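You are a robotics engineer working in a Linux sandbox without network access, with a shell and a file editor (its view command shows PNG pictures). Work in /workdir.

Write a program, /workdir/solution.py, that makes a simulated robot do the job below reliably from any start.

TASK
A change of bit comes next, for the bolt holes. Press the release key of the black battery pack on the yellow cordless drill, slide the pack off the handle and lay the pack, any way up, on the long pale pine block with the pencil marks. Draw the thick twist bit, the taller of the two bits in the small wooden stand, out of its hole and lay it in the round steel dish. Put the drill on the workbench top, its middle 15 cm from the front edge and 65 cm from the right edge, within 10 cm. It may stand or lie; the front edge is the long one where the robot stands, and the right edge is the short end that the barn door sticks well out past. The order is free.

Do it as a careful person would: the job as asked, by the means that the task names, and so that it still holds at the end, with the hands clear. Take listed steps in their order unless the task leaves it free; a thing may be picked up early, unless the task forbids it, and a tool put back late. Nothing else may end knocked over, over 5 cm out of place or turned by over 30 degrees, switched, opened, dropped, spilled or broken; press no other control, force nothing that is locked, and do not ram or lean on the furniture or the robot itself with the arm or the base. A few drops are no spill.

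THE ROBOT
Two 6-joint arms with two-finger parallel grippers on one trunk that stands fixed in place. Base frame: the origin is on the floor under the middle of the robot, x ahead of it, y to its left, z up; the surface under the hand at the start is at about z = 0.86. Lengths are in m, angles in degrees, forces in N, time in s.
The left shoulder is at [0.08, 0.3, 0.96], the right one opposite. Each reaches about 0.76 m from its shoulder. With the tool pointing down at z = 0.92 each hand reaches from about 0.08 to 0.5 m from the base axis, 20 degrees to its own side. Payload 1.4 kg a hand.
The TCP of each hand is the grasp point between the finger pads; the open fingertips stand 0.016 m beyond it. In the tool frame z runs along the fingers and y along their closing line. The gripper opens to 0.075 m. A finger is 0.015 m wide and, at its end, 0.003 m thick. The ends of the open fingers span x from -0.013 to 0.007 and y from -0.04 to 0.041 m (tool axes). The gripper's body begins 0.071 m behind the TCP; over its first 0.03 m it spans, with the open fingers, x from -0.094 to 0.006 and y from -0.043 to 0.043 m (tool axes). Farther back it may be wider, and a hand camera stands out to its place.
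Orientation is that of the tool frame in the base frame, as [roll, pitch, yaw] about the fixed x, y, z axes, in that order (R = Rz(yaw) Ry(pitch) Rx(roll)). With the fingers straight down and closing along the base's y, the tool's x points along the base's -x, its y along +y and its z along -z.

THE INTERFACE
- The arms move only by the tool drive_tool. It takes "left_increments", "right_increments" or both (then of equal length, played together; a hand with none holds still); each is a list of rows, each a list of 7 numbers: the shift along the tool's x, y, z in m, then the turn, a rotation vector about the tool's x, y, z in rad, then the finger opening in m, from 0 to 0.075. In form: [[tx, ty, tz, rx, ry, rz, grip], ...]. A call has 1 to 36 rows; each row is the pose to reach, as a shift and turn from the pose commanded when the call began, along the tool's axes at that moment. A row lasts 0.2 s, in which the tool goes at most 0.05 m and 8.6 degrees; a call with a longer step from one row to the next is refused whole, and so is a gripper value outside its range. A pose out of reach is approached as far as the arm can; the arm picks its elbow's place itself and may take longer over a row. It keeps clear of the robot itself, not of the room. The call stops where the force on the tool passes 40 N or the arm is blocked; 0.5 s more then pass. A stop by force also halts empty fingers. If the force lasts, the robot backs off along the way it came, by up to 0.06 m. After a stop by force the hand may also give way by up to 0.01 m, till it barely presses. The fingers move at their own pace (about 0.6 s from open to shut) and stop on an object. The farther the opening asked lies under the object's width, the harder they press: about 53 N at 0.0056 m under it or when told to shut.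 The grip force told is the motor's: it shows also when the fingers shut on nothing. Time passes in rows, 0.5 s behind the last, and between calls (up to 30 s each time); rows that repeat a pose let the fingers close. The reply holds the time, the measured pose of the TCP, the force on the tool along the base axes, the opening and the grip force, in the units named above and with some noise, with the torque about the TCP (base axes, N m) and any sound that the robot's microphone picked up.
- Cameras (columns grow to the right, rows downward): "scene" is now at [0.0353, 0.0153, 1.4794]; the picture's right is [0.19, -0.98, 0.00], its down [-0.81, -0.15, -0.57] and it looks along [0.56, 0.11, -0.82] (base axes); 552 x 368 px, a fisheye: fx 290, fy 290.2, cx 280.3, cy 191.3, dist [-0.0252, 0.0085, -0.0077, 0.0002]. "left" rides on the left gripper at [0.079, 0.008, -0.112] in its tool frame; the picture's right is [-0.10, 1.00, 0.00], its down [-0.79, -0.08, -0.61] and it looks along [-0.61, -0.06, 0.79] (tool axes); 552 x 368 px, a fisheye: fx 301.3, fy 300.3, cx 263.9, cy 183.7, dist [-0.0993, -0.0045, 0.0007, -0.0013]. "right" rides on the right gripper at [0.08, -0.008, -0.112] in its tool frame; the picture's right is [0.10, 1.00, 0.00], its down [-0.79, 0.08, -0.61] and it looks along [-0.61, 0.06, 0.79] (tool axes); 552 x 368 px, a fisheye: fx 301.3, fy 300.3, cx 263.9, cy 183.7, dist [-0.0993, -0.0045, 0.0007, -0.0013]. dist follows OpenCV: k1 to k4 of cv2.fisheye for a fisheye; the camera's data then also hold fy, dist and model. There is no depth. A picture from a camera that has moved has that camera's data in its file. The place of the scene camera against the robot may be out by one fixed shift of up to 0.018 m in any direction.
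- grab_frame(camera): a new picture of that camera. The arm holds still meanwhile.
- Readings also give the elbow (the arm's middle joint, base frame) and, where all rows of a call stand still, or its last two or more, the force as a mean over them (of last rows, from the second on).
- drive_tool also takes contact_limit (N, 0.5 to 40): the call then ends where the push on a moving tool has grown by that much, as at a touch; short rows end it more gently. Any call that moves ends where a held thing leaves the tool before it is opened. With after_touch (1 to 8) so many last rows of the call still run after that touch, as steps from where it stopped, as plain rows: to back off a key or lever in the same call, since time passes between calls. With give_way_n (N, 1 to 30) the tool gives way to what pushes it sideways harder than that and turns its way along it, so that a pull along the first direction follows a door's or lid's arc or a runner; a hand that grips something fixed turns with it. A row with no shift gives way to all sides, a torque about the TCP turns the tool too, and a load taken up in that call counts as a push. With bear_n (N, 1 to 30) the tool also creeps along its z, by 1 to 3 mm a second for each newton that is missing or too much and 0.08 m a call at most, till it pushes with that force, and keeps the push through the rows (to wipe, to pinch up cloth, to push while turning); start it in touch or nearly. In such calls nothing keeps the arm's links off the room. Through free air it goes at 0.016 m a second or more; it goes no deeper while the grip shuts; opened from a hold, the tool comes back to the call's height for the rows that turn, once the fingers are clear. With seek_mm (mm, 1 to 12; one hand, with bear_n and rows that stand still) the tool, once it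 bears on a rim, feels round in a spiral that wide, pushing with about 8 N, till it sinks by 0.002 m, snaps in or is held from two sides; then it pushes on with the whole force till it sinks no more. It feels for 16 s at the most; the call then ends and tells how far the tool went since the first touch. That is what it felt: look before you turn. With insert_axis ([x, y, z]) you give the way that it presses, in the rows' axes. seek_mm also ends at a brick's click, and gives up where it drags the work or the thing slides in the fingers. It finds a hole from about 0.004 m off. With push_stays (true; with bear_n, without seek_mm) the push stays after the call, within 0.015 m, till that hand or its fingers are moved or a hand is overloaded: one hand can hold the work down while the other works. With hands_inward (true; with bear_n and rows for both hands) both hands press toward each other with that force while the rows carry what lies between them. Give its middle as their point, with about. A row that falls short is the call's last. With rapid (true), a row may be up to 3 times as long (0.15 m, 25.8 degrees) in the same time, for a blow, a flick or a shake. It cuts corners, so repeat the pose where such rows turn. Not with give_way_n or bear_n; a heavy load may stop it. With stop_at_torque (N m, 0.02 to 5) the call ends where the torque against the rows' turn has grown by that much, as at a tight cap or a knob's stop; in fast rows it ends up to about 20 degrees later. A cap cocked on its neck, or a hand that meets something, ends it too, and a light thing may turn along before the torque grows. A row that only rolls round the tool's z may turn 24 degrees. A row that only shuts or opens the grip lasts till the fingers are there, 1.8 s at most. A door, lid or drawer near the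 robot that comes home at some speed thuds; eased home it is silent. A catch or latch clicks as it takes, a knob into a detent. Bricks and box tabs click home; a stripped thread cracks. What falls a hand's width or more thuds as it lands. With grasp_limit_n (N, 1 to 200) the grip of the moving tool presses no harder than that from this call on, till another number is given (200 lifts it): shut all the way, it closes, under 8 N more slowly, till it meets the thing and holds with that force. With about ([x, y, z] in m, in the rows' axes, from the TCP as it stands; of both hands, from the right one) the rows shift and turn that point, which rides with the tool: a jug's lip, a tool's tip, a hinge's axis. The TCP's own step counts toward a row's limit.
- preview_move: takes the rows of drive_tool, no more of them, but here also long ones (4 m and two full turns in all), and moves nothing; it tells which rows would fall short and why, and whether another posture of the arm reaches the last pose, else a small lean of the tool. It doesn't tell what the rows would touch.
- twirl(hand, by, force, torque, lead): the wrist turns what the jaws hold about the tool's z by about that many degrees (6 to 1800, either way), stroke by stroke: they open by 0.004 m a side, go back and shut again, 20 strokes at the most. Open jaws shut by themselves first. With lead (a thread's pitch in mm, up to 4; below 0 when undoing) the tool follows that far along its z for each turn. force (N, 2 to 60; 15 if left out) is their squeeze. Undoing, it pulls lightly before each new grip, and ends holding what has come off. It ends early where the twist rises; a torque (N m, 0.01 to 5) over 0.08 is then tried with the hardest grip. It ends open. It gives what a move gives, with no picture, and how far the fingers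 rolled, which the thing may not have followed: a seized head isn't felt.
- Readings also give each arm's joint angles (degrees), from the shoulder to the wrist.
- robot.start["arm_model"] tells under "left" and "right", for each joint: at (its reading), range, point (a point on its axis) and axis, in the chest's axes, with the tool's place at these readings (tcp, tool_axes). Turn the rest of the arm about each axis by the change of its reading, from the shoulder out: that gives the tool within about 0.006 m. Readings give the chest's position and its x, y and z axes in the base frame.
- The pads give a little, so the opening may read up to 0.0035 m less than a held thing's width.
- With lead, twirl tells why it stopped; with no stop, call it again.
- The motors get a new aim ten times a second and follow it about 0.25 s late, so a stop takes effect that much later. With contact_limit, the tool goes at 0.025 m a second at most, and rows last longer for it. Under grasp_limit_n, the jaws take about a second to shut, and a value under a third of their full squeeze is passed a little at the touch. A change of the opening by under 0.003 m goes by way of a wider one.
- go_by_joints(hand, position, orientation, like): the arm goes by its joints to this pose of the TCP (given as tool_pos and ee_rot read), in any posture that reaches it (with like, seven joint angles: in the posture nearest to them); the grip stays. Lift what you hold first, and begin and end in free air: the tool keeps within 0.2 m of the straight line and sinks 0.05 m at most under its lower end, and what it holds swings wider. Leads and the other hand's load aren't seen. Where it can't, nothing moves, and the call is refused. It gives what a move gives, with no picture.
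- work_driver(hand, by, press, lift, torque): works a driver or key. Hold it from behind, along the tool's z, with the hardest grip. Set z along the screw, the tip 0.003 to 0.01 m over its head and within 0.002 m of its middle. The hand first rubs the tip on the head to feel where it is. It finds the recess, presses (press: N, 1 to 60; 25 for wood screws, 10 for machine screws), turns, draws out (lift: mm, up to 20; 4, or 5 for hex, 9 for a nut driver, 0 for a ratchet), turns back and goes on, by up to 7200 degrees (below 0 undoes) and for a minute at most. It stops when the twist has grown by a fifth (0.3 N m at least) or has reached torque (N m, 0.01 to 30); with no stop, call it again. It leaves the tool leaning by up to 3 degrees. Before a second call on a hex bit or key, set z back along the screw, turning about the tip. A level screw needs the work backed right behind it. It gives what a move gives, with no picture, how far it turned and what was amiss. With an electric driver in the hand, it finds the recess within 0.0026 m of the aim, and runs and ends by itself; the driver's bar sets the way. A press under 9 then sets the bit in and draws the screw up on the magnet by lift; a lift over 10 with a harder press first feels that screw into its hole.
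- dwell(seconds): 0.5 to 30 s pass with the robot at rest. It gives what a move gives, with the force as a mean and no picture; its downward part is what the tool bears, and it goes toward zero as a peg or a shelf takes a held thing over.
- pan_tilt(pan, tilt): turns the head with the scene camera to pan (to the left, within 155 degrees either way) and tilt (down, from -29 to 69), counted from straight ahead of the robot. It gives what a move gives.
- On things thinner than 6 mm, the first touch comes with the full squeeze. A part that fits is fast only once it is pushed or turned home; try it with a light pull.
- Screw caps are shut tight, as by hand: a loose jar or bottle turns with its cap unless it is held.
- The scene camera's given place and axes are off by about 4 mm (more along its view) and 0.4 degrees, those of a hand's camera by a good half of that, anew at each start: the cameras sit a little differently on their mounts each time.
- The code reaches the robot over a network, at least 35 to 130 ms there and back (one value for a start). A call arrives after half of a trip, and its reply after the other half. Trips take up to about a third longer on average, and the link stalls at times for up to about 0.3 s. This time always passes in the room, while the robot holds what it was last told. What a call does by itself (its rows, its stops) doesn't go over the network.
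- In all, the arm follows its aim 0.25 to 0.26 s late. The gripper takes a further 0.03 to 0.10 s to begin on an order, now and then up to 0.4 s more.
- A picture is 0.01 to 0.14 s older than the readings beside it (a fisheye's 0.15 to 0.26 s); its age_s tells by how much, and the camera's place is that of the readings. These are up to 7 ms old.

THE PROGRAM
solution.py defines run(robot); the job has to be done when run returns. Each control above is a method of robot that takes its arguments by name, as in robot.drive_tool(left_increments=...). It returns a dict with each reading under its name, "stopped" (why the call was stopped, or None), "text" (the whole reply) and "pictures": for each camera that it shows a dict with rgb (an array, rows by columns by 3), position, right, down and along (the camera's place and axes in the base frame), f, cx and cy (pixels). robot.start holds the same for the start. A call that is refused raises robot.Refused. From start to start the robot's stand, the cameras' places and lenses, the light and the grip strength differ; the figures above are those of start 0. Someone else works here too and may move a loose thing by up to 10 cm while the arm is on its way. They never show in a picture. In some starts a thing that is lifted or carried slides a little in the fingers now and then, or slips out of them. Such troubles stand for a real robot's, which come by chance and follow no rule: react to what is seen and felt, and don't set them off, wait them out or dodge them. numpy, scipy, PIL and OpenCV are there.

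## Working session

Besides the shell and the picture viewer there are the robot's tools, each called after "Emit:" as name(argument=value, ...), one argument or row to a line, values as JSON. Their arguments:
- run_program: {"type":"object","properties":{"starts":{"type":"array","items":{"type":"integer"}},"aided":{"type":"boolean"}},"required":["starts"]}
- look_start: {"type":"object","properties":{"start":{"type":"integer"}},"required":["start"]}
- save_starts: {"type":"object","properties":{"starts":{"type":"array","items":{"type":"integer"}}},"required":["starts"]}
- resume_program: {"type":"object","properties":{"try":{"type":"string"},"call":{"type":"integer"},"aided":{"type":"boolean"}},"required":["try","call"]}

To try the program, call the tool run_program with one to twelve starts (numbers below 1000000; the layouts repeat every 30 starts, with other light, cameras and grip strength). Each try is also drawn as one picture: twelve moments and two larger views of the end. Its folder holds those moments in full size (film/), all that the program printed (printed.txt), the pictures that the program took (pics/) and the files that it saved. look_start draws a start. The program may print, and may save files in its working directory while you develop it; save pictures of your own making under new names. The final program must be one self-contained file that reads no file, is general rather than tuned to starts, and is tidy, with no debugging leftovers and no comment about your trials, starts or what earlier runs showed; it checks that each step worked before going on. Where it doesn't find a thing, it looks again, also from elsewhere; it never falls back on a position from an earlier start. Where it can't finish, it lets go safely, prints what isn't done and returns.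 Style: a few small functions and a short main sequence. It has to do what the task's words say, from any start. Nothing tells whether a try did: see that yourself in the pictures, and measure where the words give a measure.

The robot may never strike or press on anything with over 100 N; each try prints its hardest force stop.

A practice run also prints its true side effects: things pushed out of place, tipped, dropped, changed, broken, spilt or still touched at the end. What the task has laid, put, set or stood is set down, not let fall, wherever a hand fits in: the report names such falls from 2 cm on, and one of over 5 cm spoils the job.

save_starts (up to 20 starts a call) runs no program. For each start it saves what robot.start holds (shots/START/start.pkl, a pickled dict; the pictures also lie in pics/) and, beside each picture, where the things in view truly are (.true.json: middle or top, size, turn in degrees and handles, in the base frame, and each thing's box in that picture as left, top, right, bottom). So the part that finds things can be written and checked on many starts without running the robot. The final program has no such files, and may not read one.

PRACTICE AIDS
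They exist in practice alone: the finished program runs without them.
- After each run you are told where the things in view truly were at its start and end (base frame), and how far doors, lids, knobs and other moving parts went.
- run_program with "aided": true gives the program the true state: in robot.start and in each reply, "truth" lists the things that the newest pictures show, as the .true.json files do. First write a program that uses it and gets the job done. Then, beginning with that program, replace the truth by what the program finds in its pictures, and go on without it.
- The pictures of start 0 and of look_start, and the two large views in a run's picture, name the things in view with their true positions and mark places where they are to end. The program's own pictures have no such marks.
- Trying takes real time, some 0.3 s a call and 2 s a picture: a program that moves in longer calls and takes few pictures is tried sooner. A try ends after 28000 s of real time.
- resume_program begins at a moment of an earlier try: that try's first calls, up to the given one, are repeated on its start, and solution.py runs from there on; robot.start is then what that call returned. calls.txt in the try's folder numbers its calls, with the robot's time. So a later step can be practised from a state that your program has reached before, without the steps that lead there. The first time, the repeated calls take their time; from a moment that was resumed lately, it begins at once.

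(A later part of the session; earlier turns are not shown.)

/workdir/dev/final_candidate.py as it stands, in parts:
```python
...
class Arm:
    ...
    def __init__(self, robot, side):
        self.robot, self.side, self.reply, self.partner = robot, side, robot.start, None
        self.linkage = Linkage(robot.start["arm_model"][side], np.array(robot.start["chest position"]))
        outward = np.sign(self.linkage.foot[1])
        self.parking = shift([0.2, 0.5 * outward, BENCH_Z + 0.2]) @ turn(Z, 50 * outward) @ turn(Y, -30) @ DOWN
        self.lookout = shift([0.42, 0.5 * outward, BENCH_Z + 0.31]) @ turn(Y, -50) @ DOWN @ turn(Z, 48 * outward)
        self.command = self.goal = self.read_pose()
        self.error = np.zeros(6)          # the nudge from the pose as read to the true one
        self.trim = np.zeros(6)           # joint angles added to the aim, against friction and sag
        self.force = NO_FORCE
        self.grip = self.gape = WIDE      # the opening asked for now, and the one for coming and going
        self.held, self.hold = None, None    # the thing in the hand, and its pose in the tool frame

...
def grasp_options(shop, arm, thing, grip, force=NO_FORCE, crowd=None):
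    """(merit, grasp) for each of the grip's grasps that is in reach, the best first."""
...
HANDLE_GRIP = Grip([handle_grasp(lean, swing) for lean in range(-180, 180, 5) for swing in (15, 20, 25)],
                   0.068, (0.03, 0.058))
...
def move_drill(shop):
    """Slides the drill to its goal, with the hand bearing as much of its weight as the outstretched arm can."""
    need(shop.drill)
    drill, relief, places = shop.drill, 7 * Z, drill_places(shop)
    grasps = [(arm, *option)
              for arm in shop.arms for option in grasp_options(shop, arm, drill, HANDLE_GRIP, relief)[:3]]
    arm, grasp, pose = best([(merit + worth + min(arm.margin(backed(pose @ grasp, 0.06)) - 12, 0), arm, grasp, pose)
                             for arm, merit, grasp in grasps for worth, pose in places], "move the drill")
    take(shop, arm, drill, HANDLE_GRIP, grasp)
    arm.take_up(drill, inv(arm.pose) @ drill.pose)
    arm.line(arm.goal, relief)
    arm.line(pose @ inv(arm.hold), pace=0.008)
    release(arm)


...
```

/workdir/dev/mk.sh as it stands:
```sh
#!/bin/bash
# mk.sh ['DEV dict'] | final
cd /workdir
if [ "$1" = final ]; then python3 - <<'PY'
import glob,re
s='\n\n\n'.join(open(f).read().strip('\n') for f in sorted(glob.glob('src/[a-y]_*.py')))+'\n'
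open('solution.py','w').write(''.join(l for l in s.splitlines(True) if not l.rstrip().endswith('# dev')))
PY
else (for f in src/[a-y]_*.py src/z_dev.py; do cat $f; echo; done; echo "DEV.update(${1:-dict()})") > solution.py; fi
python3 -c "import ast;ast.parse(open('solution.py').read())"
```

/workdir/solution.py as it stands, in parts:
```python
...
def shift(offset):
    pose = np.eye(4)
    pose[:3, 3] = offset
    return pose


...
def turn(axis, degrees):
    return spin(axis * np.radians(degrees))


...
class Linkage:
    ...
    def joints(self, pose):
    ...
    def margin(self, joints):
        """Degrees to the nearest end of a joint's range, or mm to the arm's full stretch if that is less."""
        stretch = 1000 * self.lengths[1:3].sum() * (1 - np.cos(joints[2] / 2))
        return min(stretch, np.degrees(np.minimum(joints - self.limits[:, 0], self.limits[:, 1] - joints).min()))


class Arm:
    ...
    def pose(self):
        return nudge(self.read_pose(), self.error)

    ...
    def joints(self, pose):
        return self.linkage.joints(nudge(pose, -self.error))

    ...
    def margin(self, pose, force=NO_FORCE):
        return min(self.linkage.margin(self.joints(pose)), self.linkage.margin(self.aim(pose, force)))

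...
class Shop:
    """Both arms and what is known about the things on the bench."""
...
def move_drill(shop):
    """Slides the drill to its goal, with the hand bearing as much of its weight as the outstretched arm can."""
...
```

```bash
cd /workdir; ls runs/043_start730033 runs/043_start730033/pics runs/043_start730033/film; for s in 730031 730033; do echo == $s; cut -c1-150 runs/043_start$s/calls.txt | awk '{printf "%s | ", $0} END{print ""}' | cut -c1-7000; done
```

```text
runs/043_start730033:
calls.txt
film
film.png
pics
printed.txt
solution.py

runs/043_start730033/film:
00_0s.png
01_31s.png
02_43s.png
03_66s.png
04_92s.png
05_107s.png
06_143s.png
07_172s.png
08_202s.png
09_236s.png
10_274s.png
11_310s.png

runs/043_start730033/pics:
000_left.json
000_left.png
000_right.json
000_right.png
000_scene.json
000_scene.png
009_scene.json
009_scene.png
012_scene.json
012_scene.png
014_right.json
014_right.png
018_scene.json
018_scene.png
020_right.json
020_right.png
031_right.json
031_right.png
036_right.json
036_right.png
050_scene.json
050_scene.png
054_scene.json
054_scene.png
056_right.json
056_right.png
060_scene.json
060_scene.png
062_right.json
062_right.png
081_scene.json
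081_scene.png
084_scene.json
084_scene.png
086_left.json
086_left.png
089_scene.json
089_scene.png
091_left.json
091_left.png
117_scene.json
117_scene.png
119_scene.json
119_scene.png
121_left.json
121_left.png
125_scene.json
125_scene.png
127_left.json
127_left.png
136_scene.json
136_scene.png
138_right.json
138_right.png
141_scene.json
141_scene.png
143_right.json
143_right.png
164_scene.json
164_scene.png
167_scene.json
167_scene.png
186_scene.json
186_scene.png
== 730031
1 1.4 s drive_tool | 2 2.8 s drive_tool | 3 7.2 s drive_tool | 4 11.6 s drive_tool | 5 12.8 s pan_tilt | 6 13.9 s dwell | 7 13.9 s grab_frame | 8 27.9 s drive_tool | 9 28.0 s grab_frame | 10 29.5 s dwell | 11 29.6 s grab_frame | 12 32.8 s drive_tool | 13 32.8 s grab_frame | 14 34.5 s dwell | 15 34.5 s grab_frame | 16 37.0 s drive_tool | 17 37.9 s drive_tool | 18 39.9 s drive_tool | 19 41.0 s drive_tool | 20 42.0 s drive_tool | 21 45.8 s drive_tool | 22 52.7 s drive_tool | 23 53.7 s dwell | 24 53.8 s grab_frame | 25 57.0 s drive_tool | 26 58.0 s dwell | 27 58.1 s grab_frame | 28 61.9 s drive_tool | 29 62.8 s drive_tool | 30 63.8 s drive_tool | 31 65.1 s drive_tool | 32 67.5 s drive_tool | 33 68.5 s drive_tool | 34 69.4 s drive_tool | 35 71.8 s drive_tool | 36 75.8 s drive_tool | 37 76.8 s pan_tilt | 38 77.9 s dwell | 39 77.9 s grab_frame | 40 88.3 s drive_tool | 41 88.4 s grab_frame | 42 90.5 s dwell | 43 90.5 s grab_frame | 44 94.2 s drive_tool | 45 95.2 s drive_tool | 46 95.2 s grab_frame | 47 96.9 s dwell | 48 96.9 s grab_frame | 49 99.4 s drive_tool | 50 101.4 s drive_tool | 51 102.7 s drive_tool | 52 103.7 s drive_tool | 53 105.4 s drive_tool | 54 111.4 s drive_tool | 55 113.0 s drive_tool | 56 113.9 s drive_tool | 57 115.1 s drive_tool | 58 117.5 s drive_tool | 59 118.4 s drive_tool | 60 119.4 s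 drive_tool | 61 121.8 s drive_tool | 62 128.6 s drive_tool | 63 129.7 s pan_tilt | 64 130.7 s dwell | 65 130.8 s grab_frame | 66 141.2 s drive_tool | 67 141.2 s grab_frame | 68 143.8 s dwell | 69 143.8 s grab_frame | 70 146.8 s drive_tool | 71 147.8 s drive_tool | 72 147.8 s grab_frame | 73 150.2 s dwell | 74 150.3 s grab_frame | 75 152.5 s drive_tool | 76 153.5 s drive_tool | 77 155.4 s drive_tool | 78 156.6 s drive_tool | 79 157.6 s drive_tool | 80 166.6 s drive_tool | 81 168.6 s drive_tool | 82 168.6 s grab_frame | 83 170.9 s dwell | 84 171.0 s grab_frame | 85 174.6 s drive_tool | 86 175.5 s drive_tool | 87 175.6 s grab_frame | 88 177.9 s dwell | 89 177.9 s grab_frame | 90 180.7 s drive_tool | 91 182.6 s drive_tool | 92 183.6 s drive_tool | 93 184.6 s drive_tool | 94 185.5 s drive_tool | 95 186.7 s drive_tool | 96 187.9 s drive_tool | 97 189.6 s drive_tool | 98 190.6 s drive_tool | 99 191.9 s drive_tool | 100 193.3 s drive_tool | 101 194.7 s drive_tool | 102 196.0 s drive_tool | 103 197.4 s drive_tool | 104 198.8 s drive_tool | 105 199.5 s drive_tool | 106 200.5 s drive_tool | 107 201.7 s drive_tool | 108 204.0 s drive_tool | 109 205.0 s drive_tool | 110 206.2 s drive_tool | 111 208.5 s drive_tool | 112 216.6 s drive_tool | 113 218.5 s drive_tool | 114 223.6 s drive_tool | 115 224.6 s pan_tilt | 116 225.7 s dwell | 117 225.7 s grab_frame | 118 243.5 s drive_tool | 119 244.5 s dwell | 120 244.6 s grab_frame | 121 248.2 s drive_tool | 122 249.2 s drive_tool | 123 250.2 s dwell | 124 250.3 s grab_frame | 125 252.9 s drive_tool | 126 253.9 s drive_tool | 127 255.9 s drive_tool | 128 257.0 s drive_tool | 129 258.0 s drive_tool | 130 261.2 s drive_tool | 131 264.3 s drive_tool | 132 265.3 s drive_tool | 133 266.7 s drive_tool | 134 269.0 s drive_tool | 135 273.5 s drive_tool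 | 136 274.5 s pan_tilt | 137 275.6 s dwell | 138 275.6 s grab_frame | 139 289.4 s drive_tool | 140 290.4 s dwell | 141 290.4 s grab_frame | 142 293.9 s drive_tool | 143 294.9 s drive_tool | 144 296.0 s dwell | 145 296.0 s grab_frame | 146 298.8 s drive_tool | 147 300.8 s drive_tool | 148 302.0 s drive_tool | 149 302.9 s drive_tool | 150 306.9 s drive_tool | 151 311.7 s drive_tool | 152 312.7 s drive_tool | 153 312.7 s grab_frame | 154 316.1 s drive_tool | 155 317.1 s drive_tool | 156 318.3 s drive_tool | 157 320.6 s drive_tool | 158 321.6 s drive_tool | 159 322.6 s drive_tool | 160 323.5 s drive_tool | 161 325.9 s drive_tool | 162 329.3 s drive_tool | 163 330.3 s pan_tilt | 164 331.4 s dwell | 165 331.4 s grab_frame | 
== 730033
1 1.4 s drive_tool | 2 2.8 s drive_tool | 3 7.2 s drive_tool | 4 12.2 s drive_tool | 5 13.5 s pan_tilt | 6 14.5 s dwell | 7 14.6 s grab_frame | 8 30.9 s drive_tool | 9 31.0 s grab_frame | 10 32.6 s dwell | 11 32.6 s grab_frame | 12 36.0 s drive_tool | 13 37.0 s drive_tool | 14 37.0 s grab_frame | 15 38.6 s dwell | 16 38.7 s grab_frame | 17 41.2 s drive_tool | 18 43.1 s drive_tool | 19 44.5 s drive_tool | 20 45.5 s drive_tool | 21 49.3 s drive_tool | 22 55.3 s drive_tool | 23 56.4 s dwell | 24 56.4 s grab_frame | 25 59.6 s drive_tool | 26 60.5 s drive_tool | 27 61.6 s dwell | 28 61.7 s grab_frame | 29 65.5 s drive_tool | 30 66.5 s drive_tool | 31 67.7 s drive_tool | 32 70.1 s drive_tool | 33 71.1 s drive_tool | 34 72.0 s drive_tool | 35 74.4 s drive_tool | 36 78.2 s drive_tool | 37 79.3 s pan_tilt | 38 80.4 s dwell | 39 80.4 s grab_frame | 40 91.9 s drive_tool | 41 93.1 s drive_tool | 42 93.2 s grab_frame | 43 95.2 s dwell | 44 95.3 s grab_frame | 45 98.5 s drive_tool | 46 99.5 s drive_tool | 47 99.5 s grab_frame | 48 101.5 s dwell | 49 101.5 s grab_frame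 | 50 104.6 s drive_tool | 51 106.6 s drive_tool | 52 107.5 s drive_tool | 53 108.5 s drive_tool | 54 109.5 s drive_tool | 55 110.7 s drive_tool | 56 112.0 s drive_tool | 57 114.5 s drive_tool | 58 115.5 s drive_tool | 59 116.9 s drive_tool | 60 119.2 s drive_tool | 61 127.2 s drive_tool | 62 129.0 s drive_tool | 63 130.1 s pan_tilt | 64 131.1 s dwell | 65 131.2 s grab_frame | 66 143.0 s drive_tool | 67 143.1 s grab_frame | 68 145.3 s dwell | 69 145.3 s grab_frame | 70 149.0 s drive_tool | 71 149.9 s drive_tool | 72 150.0 s grab_frame | 73 152.2 s dwell | 74 152.3 s grab_frame | 75 155.5 s drive_tool | 76 156.5 s drive_tool | 77 158.5 s drive_tool | 78 159.4 s drive_tool | 79 160.4 s drive_tool | 80 161.4 s drive_tool | 81 162.6 s drive_tool | 82 163.7 s drive_tool | 83 164.7 s drive_tool | 84 166.5 s drive_tool | 85 171.7 s drive_tool | 86 173.3 s drive_tool | 87 174.2 s drive_tool | 88 175.4 s drive_tool | 89 177.8 s drive_tool | 90 178.8 s drive_tool | 91 179.8 s drive_tool | 92 182.2 s drive_tool | 93 189.7 s drive_tool | 94 190.8 s pan_tilt | 95 191.9 s dwell | 96 191.9 s grab_frame | 97 201.8 s drive_tool | 98 201.9 s grab_frame | 99 204.2 s dwell | 100 204.2 s grab_frame | 101 207.4 s drive_tool | 102 208.4 s drive_tool | 103 209.4 s drive_tool | 104 209.4 s grab_frame | 105 211.8 s dwell | 106 211.8 s grab_frame | 107 214.1 s drive_tool | 108 216.1 s drive_tool | 109 217.1 s drive_tool | 110 218.2 s drive_tool | 111 219.2 s drive_tool | 112 227.2 s drive_tool | 113 229.4 s drive_tool | 114 229.5 s grab_frame | 115 231.9 s dwell | 116 232.0 s grab_frame | 117 235.4 s drive_tool | 118 236.3 s drive_tool | 119 236.4 s grab_frame | 120 238.7 s dwell | 121 238.7 s grab_frame | 122 241.7 s drive_tool | 123 243.7 s drive_tool | 124 244.7 s drive_tool | 125 245.6 s drive_tool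 | 126 246.6 s drive_tool | 127 247.8 s drive_tool | 128 249.0 s drive_tool | 129 250.7 s drive_tool | 130 251.7 s drive_tool | 131 253.1 s drive_tool | 132 254.4 s drive_tool | 133 255.8 s drive_tool | 134 257.2 s drive_tool | 135 258.6 s drive_tool | 136 259.9 s drive_tool | 137 263.3 s drive_tool | 138 269.4 s drive_tool | 139 270.4 s drive_tool | 140 270.4 s grab_frame | 141 272.8 s drive_tool | 142 273.8 s drive_tool | 143 273.9 s grab_frame | 144 277.3 s drive_tool | 145 278.5 s drive_tool | 146 279.7 s drive_tool | 147 282.1 s drive_tool | 148 284.3 s drive_tool | 149 285.2 s drive_tool | 150 286.4 s drive_tool | 151 288.8 s drive_tool | 152 289.8 s drive_tool | 153 290.7 s drive_tool | 154 293.1 s drive_tool | 155 301.1 s drive_tool | 156 303.9 s drive_tool | 157 307.4 s drive_tool | 158 308.4 s pan_tilt | 159 309.5 s dwell | 160 309.5 s grab_frame | 
```

View /workdir/runs/043_start730033/film.png

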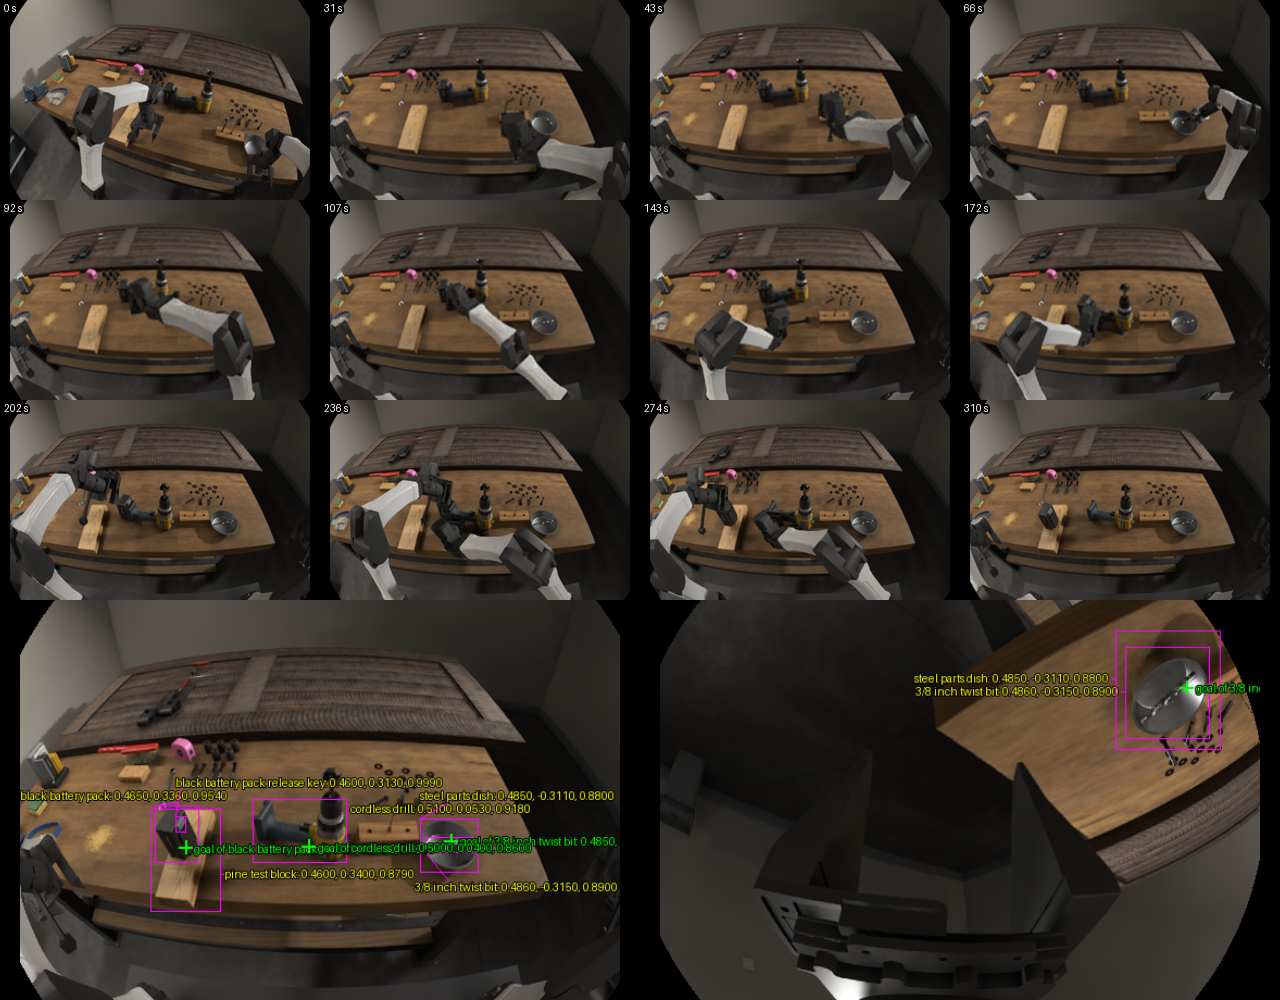

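View /workdir/runs/043_start730031/film.png

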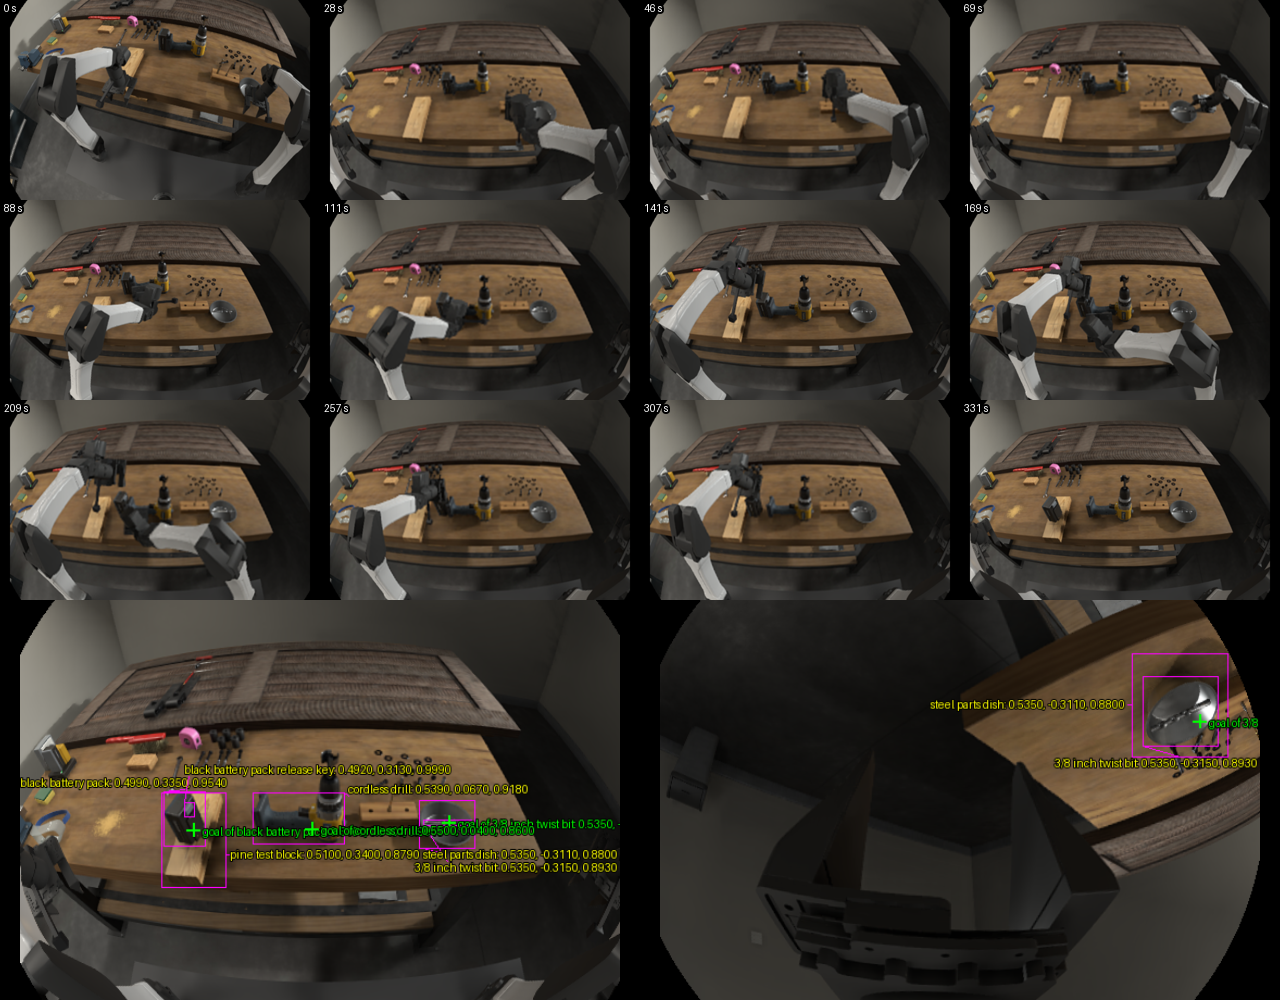

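```bash
cd /workdir && ls runs/043_start730031/pics/*.png | xargs -n1 basename | tr '\n' ' '; ls dev; cat src/z_dev.py | head -120
```

```text
000_left.png 000_right.png 000_scene.png 009_scene.png 012_scene.png 014_right.png 016_scene.png 018_right.png 030_right.png 034_right.png 049_scene.png 052_scene.png 054_left.png 058_scene.png 060_left.png 081_scene.png 084_scene.png 086_left.png 089_scene.png 091_left.png 101_scene.png 103_right.png 106_scene.png 108_right.png 140_scene.png 144_left.png 148_left.png 164_scene.png 168_left.png 172_left.png 181_scene.png 194_scene.png base0.py
c.sh
cal7.pkl
cams4.pkl
e1.py
e2.py
e3.py
e60.py
e61.py
e62.py
e63.py
e64.py
e65.py
e66.py
e67.py
f_task_v1.py
final_candidate.py
firsts.pkl
firsts.py
fit0.py
j1.py
j2.py
k1.py
k2.py
kin1.py
load.py
mk.sh
mont.py
nm.py
scenes.py
sights.py
sim.py
src_014
src_018pre
src_021
src_023
src_033
src_034
standfalse.pkl
sub.py
sum.sh
t1.py
t10.py
t11.py
t12.py
t13.py
t14.py
t15.py
t16.py
t17.py
t18.py
t19.py
t2.py
t20.py
t21.py
t22.py
t23.py
t24.py
t25.py
t26.py
t27.py
t28.py
t29.py
t3.py
t30.py
t30b.py
t31.py
t32.py
t33.py
t34.py
t35.py
t36.py
t4.py
t40.py
t41.py
t42.py
t43.py
t44.py
t45.py
t46.py
t47.py
t48.py
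t49.py
t5.py
t6.py
t60.py
t61.py
t62.py
t7.py
t8.py
t9.py
tr.sh
vis0.py


# ======== development only
import time as _tm, pickle as _pk, traceback as _tb
_LOG=[]; _N=[0]; _STATE={}
_SHORT={'cordless drill':'D','black battery pack':'P','3/8 inch twist bit':'B','steel parts dish':'dish','pine test block':'blk','bit stand':'st'}
def note(kind,thing,view,camera,*vals,pose=None):
    _N[0]+=1
    f=lambda v: (f'{v:.2f}' if np.ndim(v)==0 else str((np.array(v[:3])*1000).round().astype(int))+str(np.degrees(v[3:]).round(1)))
    pose=thing.pose if pose is None else pose
    for a in _STATE['shop'].arms:
        if a.held is thing: pose=a.pose@a.hold
    at='' if pose is None else f'{pose[:3,3].round(3)} {Rotation.from_matrix(pose[:3,:3]).as_rotvec(degrees=True).round()}'
    print(f'[{_N[0]}]',kind,thing.name,at,*map(f,vals))
    _LOG.append(dict(note=kind,n=_N[0],thing=thing.name,nsol=len(thing.solids),pose=pose,camera=camera,cam0=view.camera,hidden=view.hidden,vals=vals,arms={a.side:(a.pose,a.held and a.held.name,a.hold) for a in _STATE['shop'].arms},things={t.name:(t.pose,len(t.solids)) for t in _STATE['shop'].standing()}))
    im=np.ascontiguousarray((255*(view.picture['rgb'][...,::-1]/255.)**.6).astype(np.uint8))
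    for t,p in [(thing,pose)]+[(t,t.pose) for t in _STATE['shop'].standing() if t is not thing]:
        if p is not None:
            for u in view.project(view.in_sight(t,p,camera)[0],camera): cv2.circle(im,(int(u[0]+.5),int(u[1]+.5)),0,(0,255,0) if t is thing else (255,255,0),-1)
    if view.camera[2,3]<1.35: im=np.ascontiguousarray(im[::-1,::-1])
    cv2.putText(im,f'{_N[0]} {kind} {thing.name}',(3,14),0,.5,(0,255,255),1)
    cv2.imwrite(f'n{_N[0]:03d}.png',im)
class _Spy:
    def __init__(s,r): s._r=r; s.start=r.start; s.Refused=r.Refused; s._n=0; s._last={}
    def __getattr__(s,name):
        def call(**kw):
            if DEV.get('weak') and 'left_increments' in kw and _STATE['shop'].left.gape==WIDE: kw['grasp_limit_n']=DEV['weak']
            t0=_tm.time(); rep=getattr(s._r,name)(**kw); s._n+=1; _STATE[name]=_STATE.get(name,0)+_tm.time()-t0
            _LOG.append(dict(call=name,n=s._n,kw=kw,rep=rep))
            o=''
            if name=='drive_tool':
                side='left' if 'left_increments' in kw else 'right'
                a=getattr(_STATE['shop'],side); a.reply=rep; e=step_between(a.goal,a.pose)
                o=f" #{s._n} t{rep['t']:.0f} {side[0]} {a.pose[:3,3].round(3)} e{(e[:3]*1000).round().astype(int)}{np.degrees(e[3:]).round().astype(int)} f{a.force.round().astype(int)} F{np.round(rep[side+'_ft_force']).astype(int)} o{rep[side+'_opening']*1000:.1f}"
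            for t in rep.get('truth') or []:
                k=_SHORT.get(t['name']); v=np.r_[np.array(t.get('centre',[0,0,0]))*1000,t.get('yaw',0),t.get('tilt',0)]
                if k and (k not in s._last or np.abs(v-s._last[k]).max()>1.5): s._last[k]=v; o+=f' {k}{v.round().astype(int)}'
            extra=[l for l in rep['text'].split('\n') if not l.startswith(('t:','left_','right_','chest','head','left joints','right joints','taken','stops so far'))]
            if extra or rep['stopped']: o+=f" !{rep['stopped'] or ''} {extra}"
            if o: print(' '.join(o.split()).replace('[ ','['))
            return rep
        return call
DEV={}; _DEV0={}
_follow=Arm.follow
_R=np.random.default_rng(); _left={}
def _dropping(self,poses,force=None,pace=0.04):
    k={0.034:'bit',WIDE:'pack'}.get(self.gape)
    if self.grip<self.gape and DEV.get(k):
        if k not in _left: _left[k]=_R.uniform(*DEV[k][0]); print('Drop planned',k,round(_left[k],3))
        d=np.cumsum([distance(a,b) for a,b in zip([self.goal]+poses,poses)])
        if d[-1]>_left[k]:
            n=int((d<_left.pop(k)).sum())+1; DEV[k].pop(0)
            _follow(self,poses[:n],force,pace)
            g=self.grip; h,self.held=self.held,None; self.set_grip(min(self.opening+0.012,WIDE)); self.set_grip(g); self.held=h
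            if self.is_empty: raise Trouble('dev drop')
            print('Slid only'); poses=poses[n-1:]
        else: _left[k]-=d[-1]
    _follow(self,poses,force,pace)
_jobs=open_jobs
def open_jobs(shop):
    jobs=_jobs(shop)
    for n,f in (('stand',move_bit),('dish',move_bit),('drill',move_drill),('drill2',move_pack),('block',move_pack)):
        if jobs and jobs[0][1] is f and n in DEV.get('fake',[]):
            DEV['fake'].remove(n); t=getattr(shop,n.strip('2')); a=_R.uniform(*{'stand':(45,200),'dish':(150,330),'drill':(90,270),'drill2':(-30,30),'block':(-30,200)}[n]); d=_R.uniform(.03,.1)
            t.pose=shift(place(turn(Z,a),d*X))@t.pose; print('Fake',n,round(a),round(d,3)); break
    return [j for j in jobs if j[1].__name__ not in DEV.get('skip',())]
Arm.follow=_dropping
_lf=Shop.look_for
def _blind(self,thing,view):
    if view.camera[2,3]>1.35 and (thing.name in DEV.get('blind',()) and not getattr(thing,'seated',0) and not getattr(thing,'laid',0)):
        thing.pose=None; return False
    return _lf(self,thing,view)
Shop.look_for=_blind
def failing(s):
    global set_down
    sd=_STATE.setdefault('sd',[set_down]) if 0 else _SD; n=[1]
    def f(arm):
        if n and n.pop(): raise Trouble('dev refuses')
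        sd(arm)
    set_down=f
    si=s.sight; m=[1]
    def g(arm,thing,doubt=1.0):
        if thing is s.dish and m and m.pop(): raise Trouble('dev refuses dish')
        return si(arm,thing,doubt)
    s.sight=g
_SD=set_down
def sides(s):
    with_each_hand(s, rise, Shop.park); s.survey()
    for v in list(s.views())[3:]: note('side',s.drill,v,v.camera)
    raise SystemError
_run=run; _init=Shop.__init__
def _new(self,robot): _STATE['shop']=self; _init(self,robot); DEV.get('init',id)(self)
Shop.__init__=_new
def run(robot):
    import builtins,sys,copy
    _STATE.setdefault('shop',None); DEV.update(copy.deepcopy(_DEV0.setdefault(0,copy.deepcopy(DEV)))); _left.clear(); _LOG.clear(); _N[0]=0
    out=open('trace.txt','w'); tail=[]
    def p(*a,**k):
        builtins.print(*a,file=out,flush=True)
        if sys._getframe(1).f_code.co_name not in('call','note') and isinstance(a[0],str) and a[0][:1].isupper(): tail.append(' '.join(map(str,a)))
    globals()['print']=p
    t0=_tm.time()
    try: _run(_Spy(robot))
    except Exception: tail.append(_tb.format_exc()[-600:]); builtins.print(_tb.format_exc(),file=out,flush=True)
    p('times',round(_tm.time()-t0),round(_tm.process_time()),{k:round(v) for k,v in _STATE.items() if k!='shop'})
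    _pk.dump([robot.start]+_LOG,open('log.pkl','wb')); builtins.print('\n'.join(tail[-12:]))
```

```bash
cd /workdir && python3 - <<'PY'
import cv2,numpy as np
d='runs/043_start730031/pics/'
g=lambda im:(255*(im/255.)**.55).astype(np.uint8)
top=[cv2.resize(g(cv2.imread(d+n+'_scene.png'))[130:250,150:310],(552,414),interpolation=cv2.INTER_CUBIC) for n in('081','140','164')]
bot=[g(cv2.imread(d+n+'_left.png'))[::-1,::-1] for n in('086','144','168')]
cv2.imwrite('dev/slip731.png',np.vstack([np.hstack(top),np.hstack(bot)]))
PY
```

```text
(no output)
```

View /workdir/dev/slip731.png

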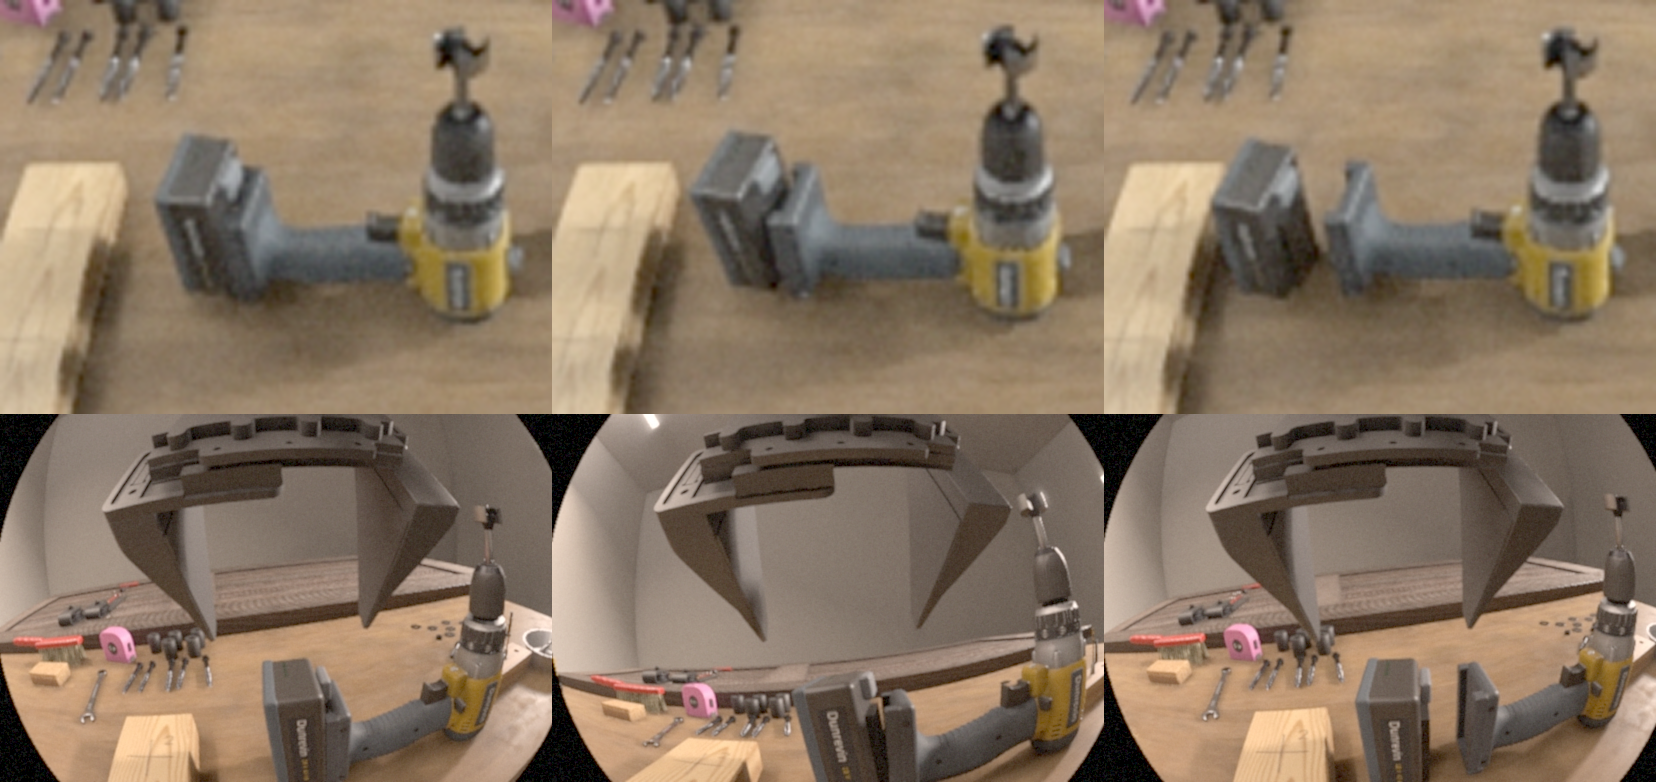

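```bash
cd /workdir && dev/mk.sh
```

```text
(no output)
```

Emit:
run_program(
  starts=[730033],
  aided=true,
)

```text
start 730033: the program ran to its end; ended at 273 s after 149 calls; force stops 0; side effects: none; picture: runs/044_start730033/film.png
truly, at the start (base frame, m): cordless drill middle [0.67, 0.075, 0.918], turned -180.0 degrees; black battery pack middle [0.67, 0.199, 0.924], turned -180.0 degrees; pine test block middle [0.46, 0.34, 0.879], turned -90.0 degrees; 3/8 inch twist bit middle [0.53, -0.112, 0.933], turned 180.0 degrees; steel parts dish middle [0.485, -0.309, 0.88], turned 180.0 degrees; workbench top top [0.645, 0.34, 0.86], turned -180.0 degrees; 1/8 inch pilot bit middle [0.53, -0.16, 0.915], turned 180.0 degrees; bit stand middle [0.53, -0.16, 0.877], turned -90.0 degrees; black battery pack release key middle [0.67, 0.177, 0.97], turned to -0.0 degrees (shut 0.0, open 9.0); hex bolt middle [0.632, -0.338, 0.888], turned -163.0 degrees; drill trigger middle [0.67, 0.062, 0.935], slid to -0.0 (shut 0.0, open 0.009); drill direction switch middle [0.665, 0.039, 0.923], slid to 0.005 (shut -0.005, open 0.005); hex bolt middle [0.652, -0.273, 0.866], turned -109.0 degrees; hex bolt middle [0.653, -0.221, 0.866], turned 83.0 degrees; drill clutch collar middle [0.67, 0.003, 0.992], turned to 0.0 degrees (shut 0.0, open 240.0); hex bolt middle [0.652, -0.154, 0.866], turned -143.0 degrees
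truly, at the end (base frame, m): cordless drill middle [0.528, 0.057, 0.918], turned 176.0 degrees; black battery pack middle [0.469, 0.343, 0.954], turned -177.0 degrees; pine test block middle [0.46, 0.34, 0.879], turned -90.0 degrees; 3/8 inch twist bit middle [0.486, -0.314, 0.89], turned 180.0 degrees; steel parts dish middle [0.486, -0.31, 0.88], turned 178.0 degrees; workbench top top [0.645, 0.34, 0.86], turned -180.0 degrees; black battery pack release key middle [0.47, 0.32, 0.999], turned to -0.0 degrees (shut 0.0, open 9.0)
truly, parts that move: black battery pack release key turns from 0 (shut) to 9 (open) degrees: -0 at the start, -0 to 9 on the way, -0 at the end; drill trigger slides from 0 (shut) to 9 (open) mm: -0 at the start, -0 to -0 on the way, -0 at the end; drill direction switch slides from -5 (shut) to 5 (open) mm: 5 at the start, 5 to 5 on the way, 5 at the end; drill clutch collar turns from 0 (shut) to 240 (open) degrees: 0 at the start, 0 to 0 on the way, 0 at the end; drill gear slider slides from 0 (shut) to 12 (open) mm: -0 at the start, -0 to -0 on the way, -0 at the end; drill chuck turns from 0 (shut) to 360 (open) degrees: 0 at the start, 0 to 0 on the way, -0 at the end; chuck sleeve turns from 0 (shut) to 180 (open) degrees: 0 at the start, 0 to 0 on the way, 0 at the end
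All done.
```

```bash
cd /workdir && dev/mk.sh final && md5sum solution.py && d=$(ls -d runs/044*730033) && awk '/^#3[6-9] /{p=1} /^#6[3-9] /{p=0} p' $d/trace.txt | cut -c1-260
```

```text
4af805665e1fa021c4504396f14763dd  solution.py
#36 t70 r [0.458 -0.336 0.953] e[0 1 -8][0 1 0] f[0 0 0] F[-1 0 -2] o34.2 B[486 -314 890 180 83] dish[486 -310 880 178 0]
#37 t71 r [0.458 -0.335 0.953] e[0 1 0][0 0 0] f[0 0 0] F[-1 0 0] o34.2
#38 t72 r [0.458 -0.335 0.953] e[0 1 0][0 0 0] f[0 0 0] F[-1 0 -1] o34.2
#39 t75 r [0.443 -0.357 1.009] e[1 0 -8][0 1 0] f[0 0 0] F[1 0 -2] o34.2
reach 25
#40 t79 r [0.202 -0.499 1.062] e[2 1 2][0 0 0] f[0 0 0] F[4 -2 3] o34.2
[12] find pine block [0.442 0.342 0.86 ] [0. 0. 0.] 1.09
[13] find drill [0.651 0.076 0.859] [-1.  0. -1.] 0.71
[14] find dish [ 0.467 -0.299  0.86 ] [ 0.  0. -3.] 0.89
[15] find bit stand [ 0.511 -0.156  0.86 ] [0. 0. 2.] 0.84
dish filled 0.17
dish filled 0.17
best move the drill -0.6
place [0.    0.02  0.057] [ 0.99 -0.12]
take drill right [[0.37, -0.5, 0.78, -0.0], [-0.91, 0.0, 0.42, 0.04], [-0.21, -0.87, -0.45, 0.04]]
reach 47
#44 t93 r [0.549 0.072 1.025] e[-13 -2 76][1 0 0] f[0 0 0] F[-2 0 2] o68.3
#45 t94 r [0.562 0.076 0.958] e[0 2 9][1 0 0] f[0 0 0] F[-1 1 2] o68.3
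[16] track drill [0.651 0.076 0.859] [-1.  0. -1.] 0.64 0.63 0.00
[17] sight drill [0.653 0.08  0.859] [-1.  0. -1.] 0.38 [-11  -7 -19][-5.7  0.7 -1.3]
reach 4
#49 t100 r [0.609 0.1 0.929] e[-1 -1 8][0 -1 0] f[0 0 0] F[-7 -5 0] o68.3
#50 t101 r [0.61 0.103 0.923] e[-1 1 1][0 0 0] f[0 0 0] F[-2 -1 1] o68.3
[18] track drill [0.653 0.08  0.859] [-1.  0. -1.] 0.59 0.64 0.00
[19] sight drill [0.651 0.08  0.859] [-1.  0. -1.] 0.33 [ 2  0 -5][ 0.4 -0.2  0.2]
reach 4
#54 t107 r [0.617 0.106 0.917] e[0 0 1][0 0 0] f[0 0 0] F[-10 -9 -1] o68.3
#55 t108 r [0.65 0.128 0.942] e[1 6 43][3 -4 0] f[0 0 0] F[-12 -9 4] o68.3
#56 t110 r [0.648 0.126 0.908] e[-1 4 10][1 -1 0] f[0 0 0] F[-12 -10 1] o68.3
#57 t110 r [0.647 0.124 0.901] e[-2 2 3][0 0 0] f[0 0 0] F[-3 1 1] o68.3
#58 t112 r [0.648 0.124 0.901] e[-1 3 3][0 0 0] f[0 0 0] F[5 7 4] o68.3
#61 t114 r [0.649 0.123 0.899] e[0 1 0][0 0 0] f[0 0 0] F[-6 -2 2] o49.1 D[670 75 918 180 1] P[671 199 924 180 1]
#62 t116 r [0.648 0.124 0.9 ] e[0 1 2][0 0 0] f[0 0 0] F[1 1 1] o49.1
```

```bash
cd /workdir && d=$(ls -d runs/044*730033) && awk '/^#62 /{p=1} /^#76 /{p=0} p' $d/trace.txt | head -24 | cut -c1-220; echo; echo "arm and reach margins in the drill move over earlier runs:"; for f in runs/041_*/trace.txt; do echo -n "$(basename $(dirname $f)) "; awk '/^best move the drill/{p=1} p&&/^take drill/{printf "%s ",$3; n++} p&&/^reach/{printf "%s ",$2} p&&/^best move/{printf "merit %s ",$5} p&&/find pine/{exit}' $f; echo; done; grep -h -A2 "^best move the drill" runs/0{19,22,23,34}_*/trace.txt | grep "^take drill" | cut -d' ' -f3 | sort | uniq -c
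```

```text
#62 t116 r [0.648 0.124 0.9 ] e[0 1 2][0 0 0] f[0 0 0] F[1 1 1] o49.1
#63 t117 r [0.648 0.124 0.9 ] e[0 0 0][0 0 0] f[0 0 0] F[-1 -2 0] o49.1
#64 t119 r [0.644 0.124 0.904] e[-4 0 4][-2 1 1] f[0 0 7] F[12 11 -4] o48.9 D[668 74 918 -178 1] P[663 198 924 -178 1]
#65 t124 r [0.492 0.106 0.9 ] e[7 -5 0][-2 1 0] f[0 0 7] F[7 5 -7] o48.7 D[522 57 918 178 2] P[526 181 925 178 2]
#66 t126 r [0.491 0.105 0.897] e[0 0 -4][0 1 0] f[0 0 0] F[2 1 1] o48.7
#67 t127 r [0.492 0.105 0.896] e[0 -1 0][0 0 0] f[0 0 0] F[-1 0 0] o48.7
#68 t128 r [0.492 0.105 0.898] e[1 -1 1][0 0 0] f[0 0 0] F[0 0 0] o67.8 D[524 58 918 178 1] P[528 182 924 178 1]
#69 t131 r [0.437 0.084 0.925] e[3 1 -5][0 0 0] f[0 0 0] F[3 4 -1] o67.8
#70 t132 r [0.438 0.083 0.925] e[0 -1 0][0 0 0] f[0 0 0] F[0 0 -1] o67.8
#71 t132 r [0.438 0.083 0.925] e[0 -1 0][0 0 0] f[0 0 0] F[0 0 1] o67.8
#72 t135 r [0.382 0.065 0.956] e[2 3 -3][0 0 0] f[0 0 0] F[2 3 -1] o67.8
reach 14
#73 t143 r [0.289 -0.474 1.046] e[89 26 -14][-12 8 27] f[0 0 0] F[1 1 -2] o67.8
#74 t145 r [0.2 -0.501 1.057] e[0 -1 -3][0 1 0] f[0 0 0] F[1 0 -2] o67.8
[20] find pine block [0.442 0.342 0.86 ] [ 0.  0. -0.] 0.91
[21] find drill [0.508 0.057 0.856] [-3.  1. -4.] 0.74
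[22] find dish [ 0.467 -0.299  0.86 ] [ 0.  0. -5.] 0.88
[23] find bit stand [ 0.511 -0.156  0.86 ] [0. 0. 2.] 0.84
dish filled 0.17
dish filled 0.17
best take off the pack 0.8
take drill left [[-0.82, 0.0, 0.57, -0.0], [0.0, 1.0, 0.0, 0.12], [-0.57, 0.0, -0.82, 0.12]]
reach 32
#78 t158 l [0.448 0.197 1.059] e[-4 2 0][0 0 0] f[0 0 0] F[0 1 2] o75.0

arm and reach margins in the drill move over earlier runs:
041_start1012 merit -9.7 left 9 12 13 20 
041_start1013 merit 10.5 right 51 48 49 23 
041_start1014 merit 7.9 right 48 44 45 25 
041_start1015 merit -8.6 left 8 8 8 21 
041_start1016 merit -9.1 left 9 11 13 21 
041_start1017 merit -9.0 left 10 8 9 21 
041_start1018 merit 10.5 right 50 50 51 21 
041_start1019 merit 10.4 right 48 47 48 20 
041_start1020 merit -1.6 left 12 11 11 23 
041_start1021 merit -4.6 left 9 12 12 22 
     28 left
      5 right
```

```bash
cd /workdir && cat > dev/e70.py <<'PY'
import sys,pickle,numpy as np,itertools,importlib.util
from multiprocessing import Pool
sp=importlib.util.spec_from_file_location('s',sys.argv[1]); s=importlib.util.module_from_spec(sp); sp.loader.exec_module(s)
class R: start=pickle.load(open('shots/0/start.pkl','rb')); Refused=KeyError
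class Done(Exception): pass
def one(a):
    name,off,sh=a
    shop=s.Shop(R); o=np.r_[off,0]+np.r_[sh,0]
    shop.bench.pose=s.shift(o+[.4,-.56,.86]); shop.block.pose=s.shift(o+[.51,.39,.86]); shop.drill.pose=s.shift(o+[.72,.125,.86])@s.turn(s.X,-1)
    shop.dish.pose=s.shift(o+[.535,-.259,.86]); shop.stand.pose=s.shift(o+[.58,-.11,.86])
    def take(shop,arm,thing,grip,grasp): raise Done(arm,grasp)
    s.take=take
    try: s.move_drill(shop)
    except s.Trouble as e: return name,'none'
    except Done as e:
        arm,g=e.args; j=arm.linkage.joints(s.shift(-np.r_[sh,0])@shop.drill.pose@g)
        st=1000*arm.linkage.lengths[1:3].sum()*(1-np.cos(j[2]/2))
        return name,f'{arm.side[0]}{st:.0f}/{arm.linkage.margin(j):.0f}'
L=dict(A=(0,0),B=(-.05,-.05),C=(0,-.05),D=(-.1,-.15))
SH=[(0,0)]+[(.02*np.cos(a),.02*np.sin(a)) for a in np.arange(8)*np.pi/4]
with Pool(6) as p: r=p.map(one,[(n,o,sh) for n,o in L.items() for sh in SH])
for n in L: print(n,*[v for k,v in r if k==n])
PY
time OMP_NUM_THREADS=1 python3 dev/e70.py solution.py
```

```text
A l62/17 l62/17 l62/17 l62/17 l62/17 l40/14 l40/14 l40/14 l62/17
B l89/12 l89/12 l89/12 l89/12 l89/12 r6/6 r6/6 r6/6 l89/12
C l36/12 l44/14 l44/14 l44/14 l44/14 l44/14 l44/14 l44/14 l44/14
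D r84/46 r84/46 r84/46 r84/46 r84/46 r84/46 r84/46 r84/46 r84/46
real	0m40.793s
user	1m11.914s
sys	0m0.255s
```

```bash
cd /workdir && cp -r src dev/src_043 && python3 - <<'PY'
import glob
def sub(a,b):
    fs=[f for f in glob.glob('src/*.py') if a in open(f).read()]
    assert len(fs)==1,(a,fs)
    s=open(fs[0]).read(); assert s.count(a)==1; open(fs[0],'w').write(s.replace(a,b))
sub("        outward = np.sign(self.linkage.foot[1])\n","        outward = self.outward = np.sign(self.linkage.foot[1])\n")
sub("""    grasps = [(arm, *option)
              for arm in shop.arms for option in grasp_options(shop, arm, drill, HANDLE_GRIP, relief)[:3]]
""","""    grasps = [(arm, merit + 100 * arm.outward * drill.pose[1, 3], grasp)      # favours the arm on the drill's side
              for arm in shop.arms for merit, grasp in grasp_options(shop, arm, drill, HANDLE_GRIP, relief)[:3]]
""")
PY
dev/mk.sh final && diff dev/final_candidate.py solution.py; awk 'length>120' solution.py | wc -l; OMP_NUM_THREADS=1 python3 dev/e70.py solution.py; md5sum solution.py; cp solution.py dev/final_candidate2.py
```

```text
671c671
<         outward = np.sign(self.linkage.foot[1])
---
>         outward = self.outward = np.sign(self.linkage.foot[1])
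1279,1280c1279,1280
<     grasps = [(arm, *option)
<               for arm in shop.arms for option in grasp_options(shop, arm, drill, HANDLE_GRIP, relief)[:3]]
---
>     grasps = [(arm, merit + 100 * arm.outward * drill.pose[1, 3], grasp)      # favours the arm on the drill's side
>               for arm in shop.arms for merit, grasp in grasp_options(shop, arm, drill, HANDLE_GRIP, relief)[:3]]
0
A l62/17 l62/17 l62/17 l62/17 l62/17 l40/14 l40/14 l40/14 l62/17
B l89/12 l89/12 l89/12 l89/12 l89/12 l89/12 l102/14 l109/15 l89/12
C l36/12 l44/14 l44/14 l44/14 l44/14 l44/14 l44/14 l44/14 l44/14
D r84/46 r84/46 r84/46 r84/46 r84/46 r84/46 r84/46 r84/46 r84/46
0d789f2530d02778468425d2d669f35d  solution.py
```

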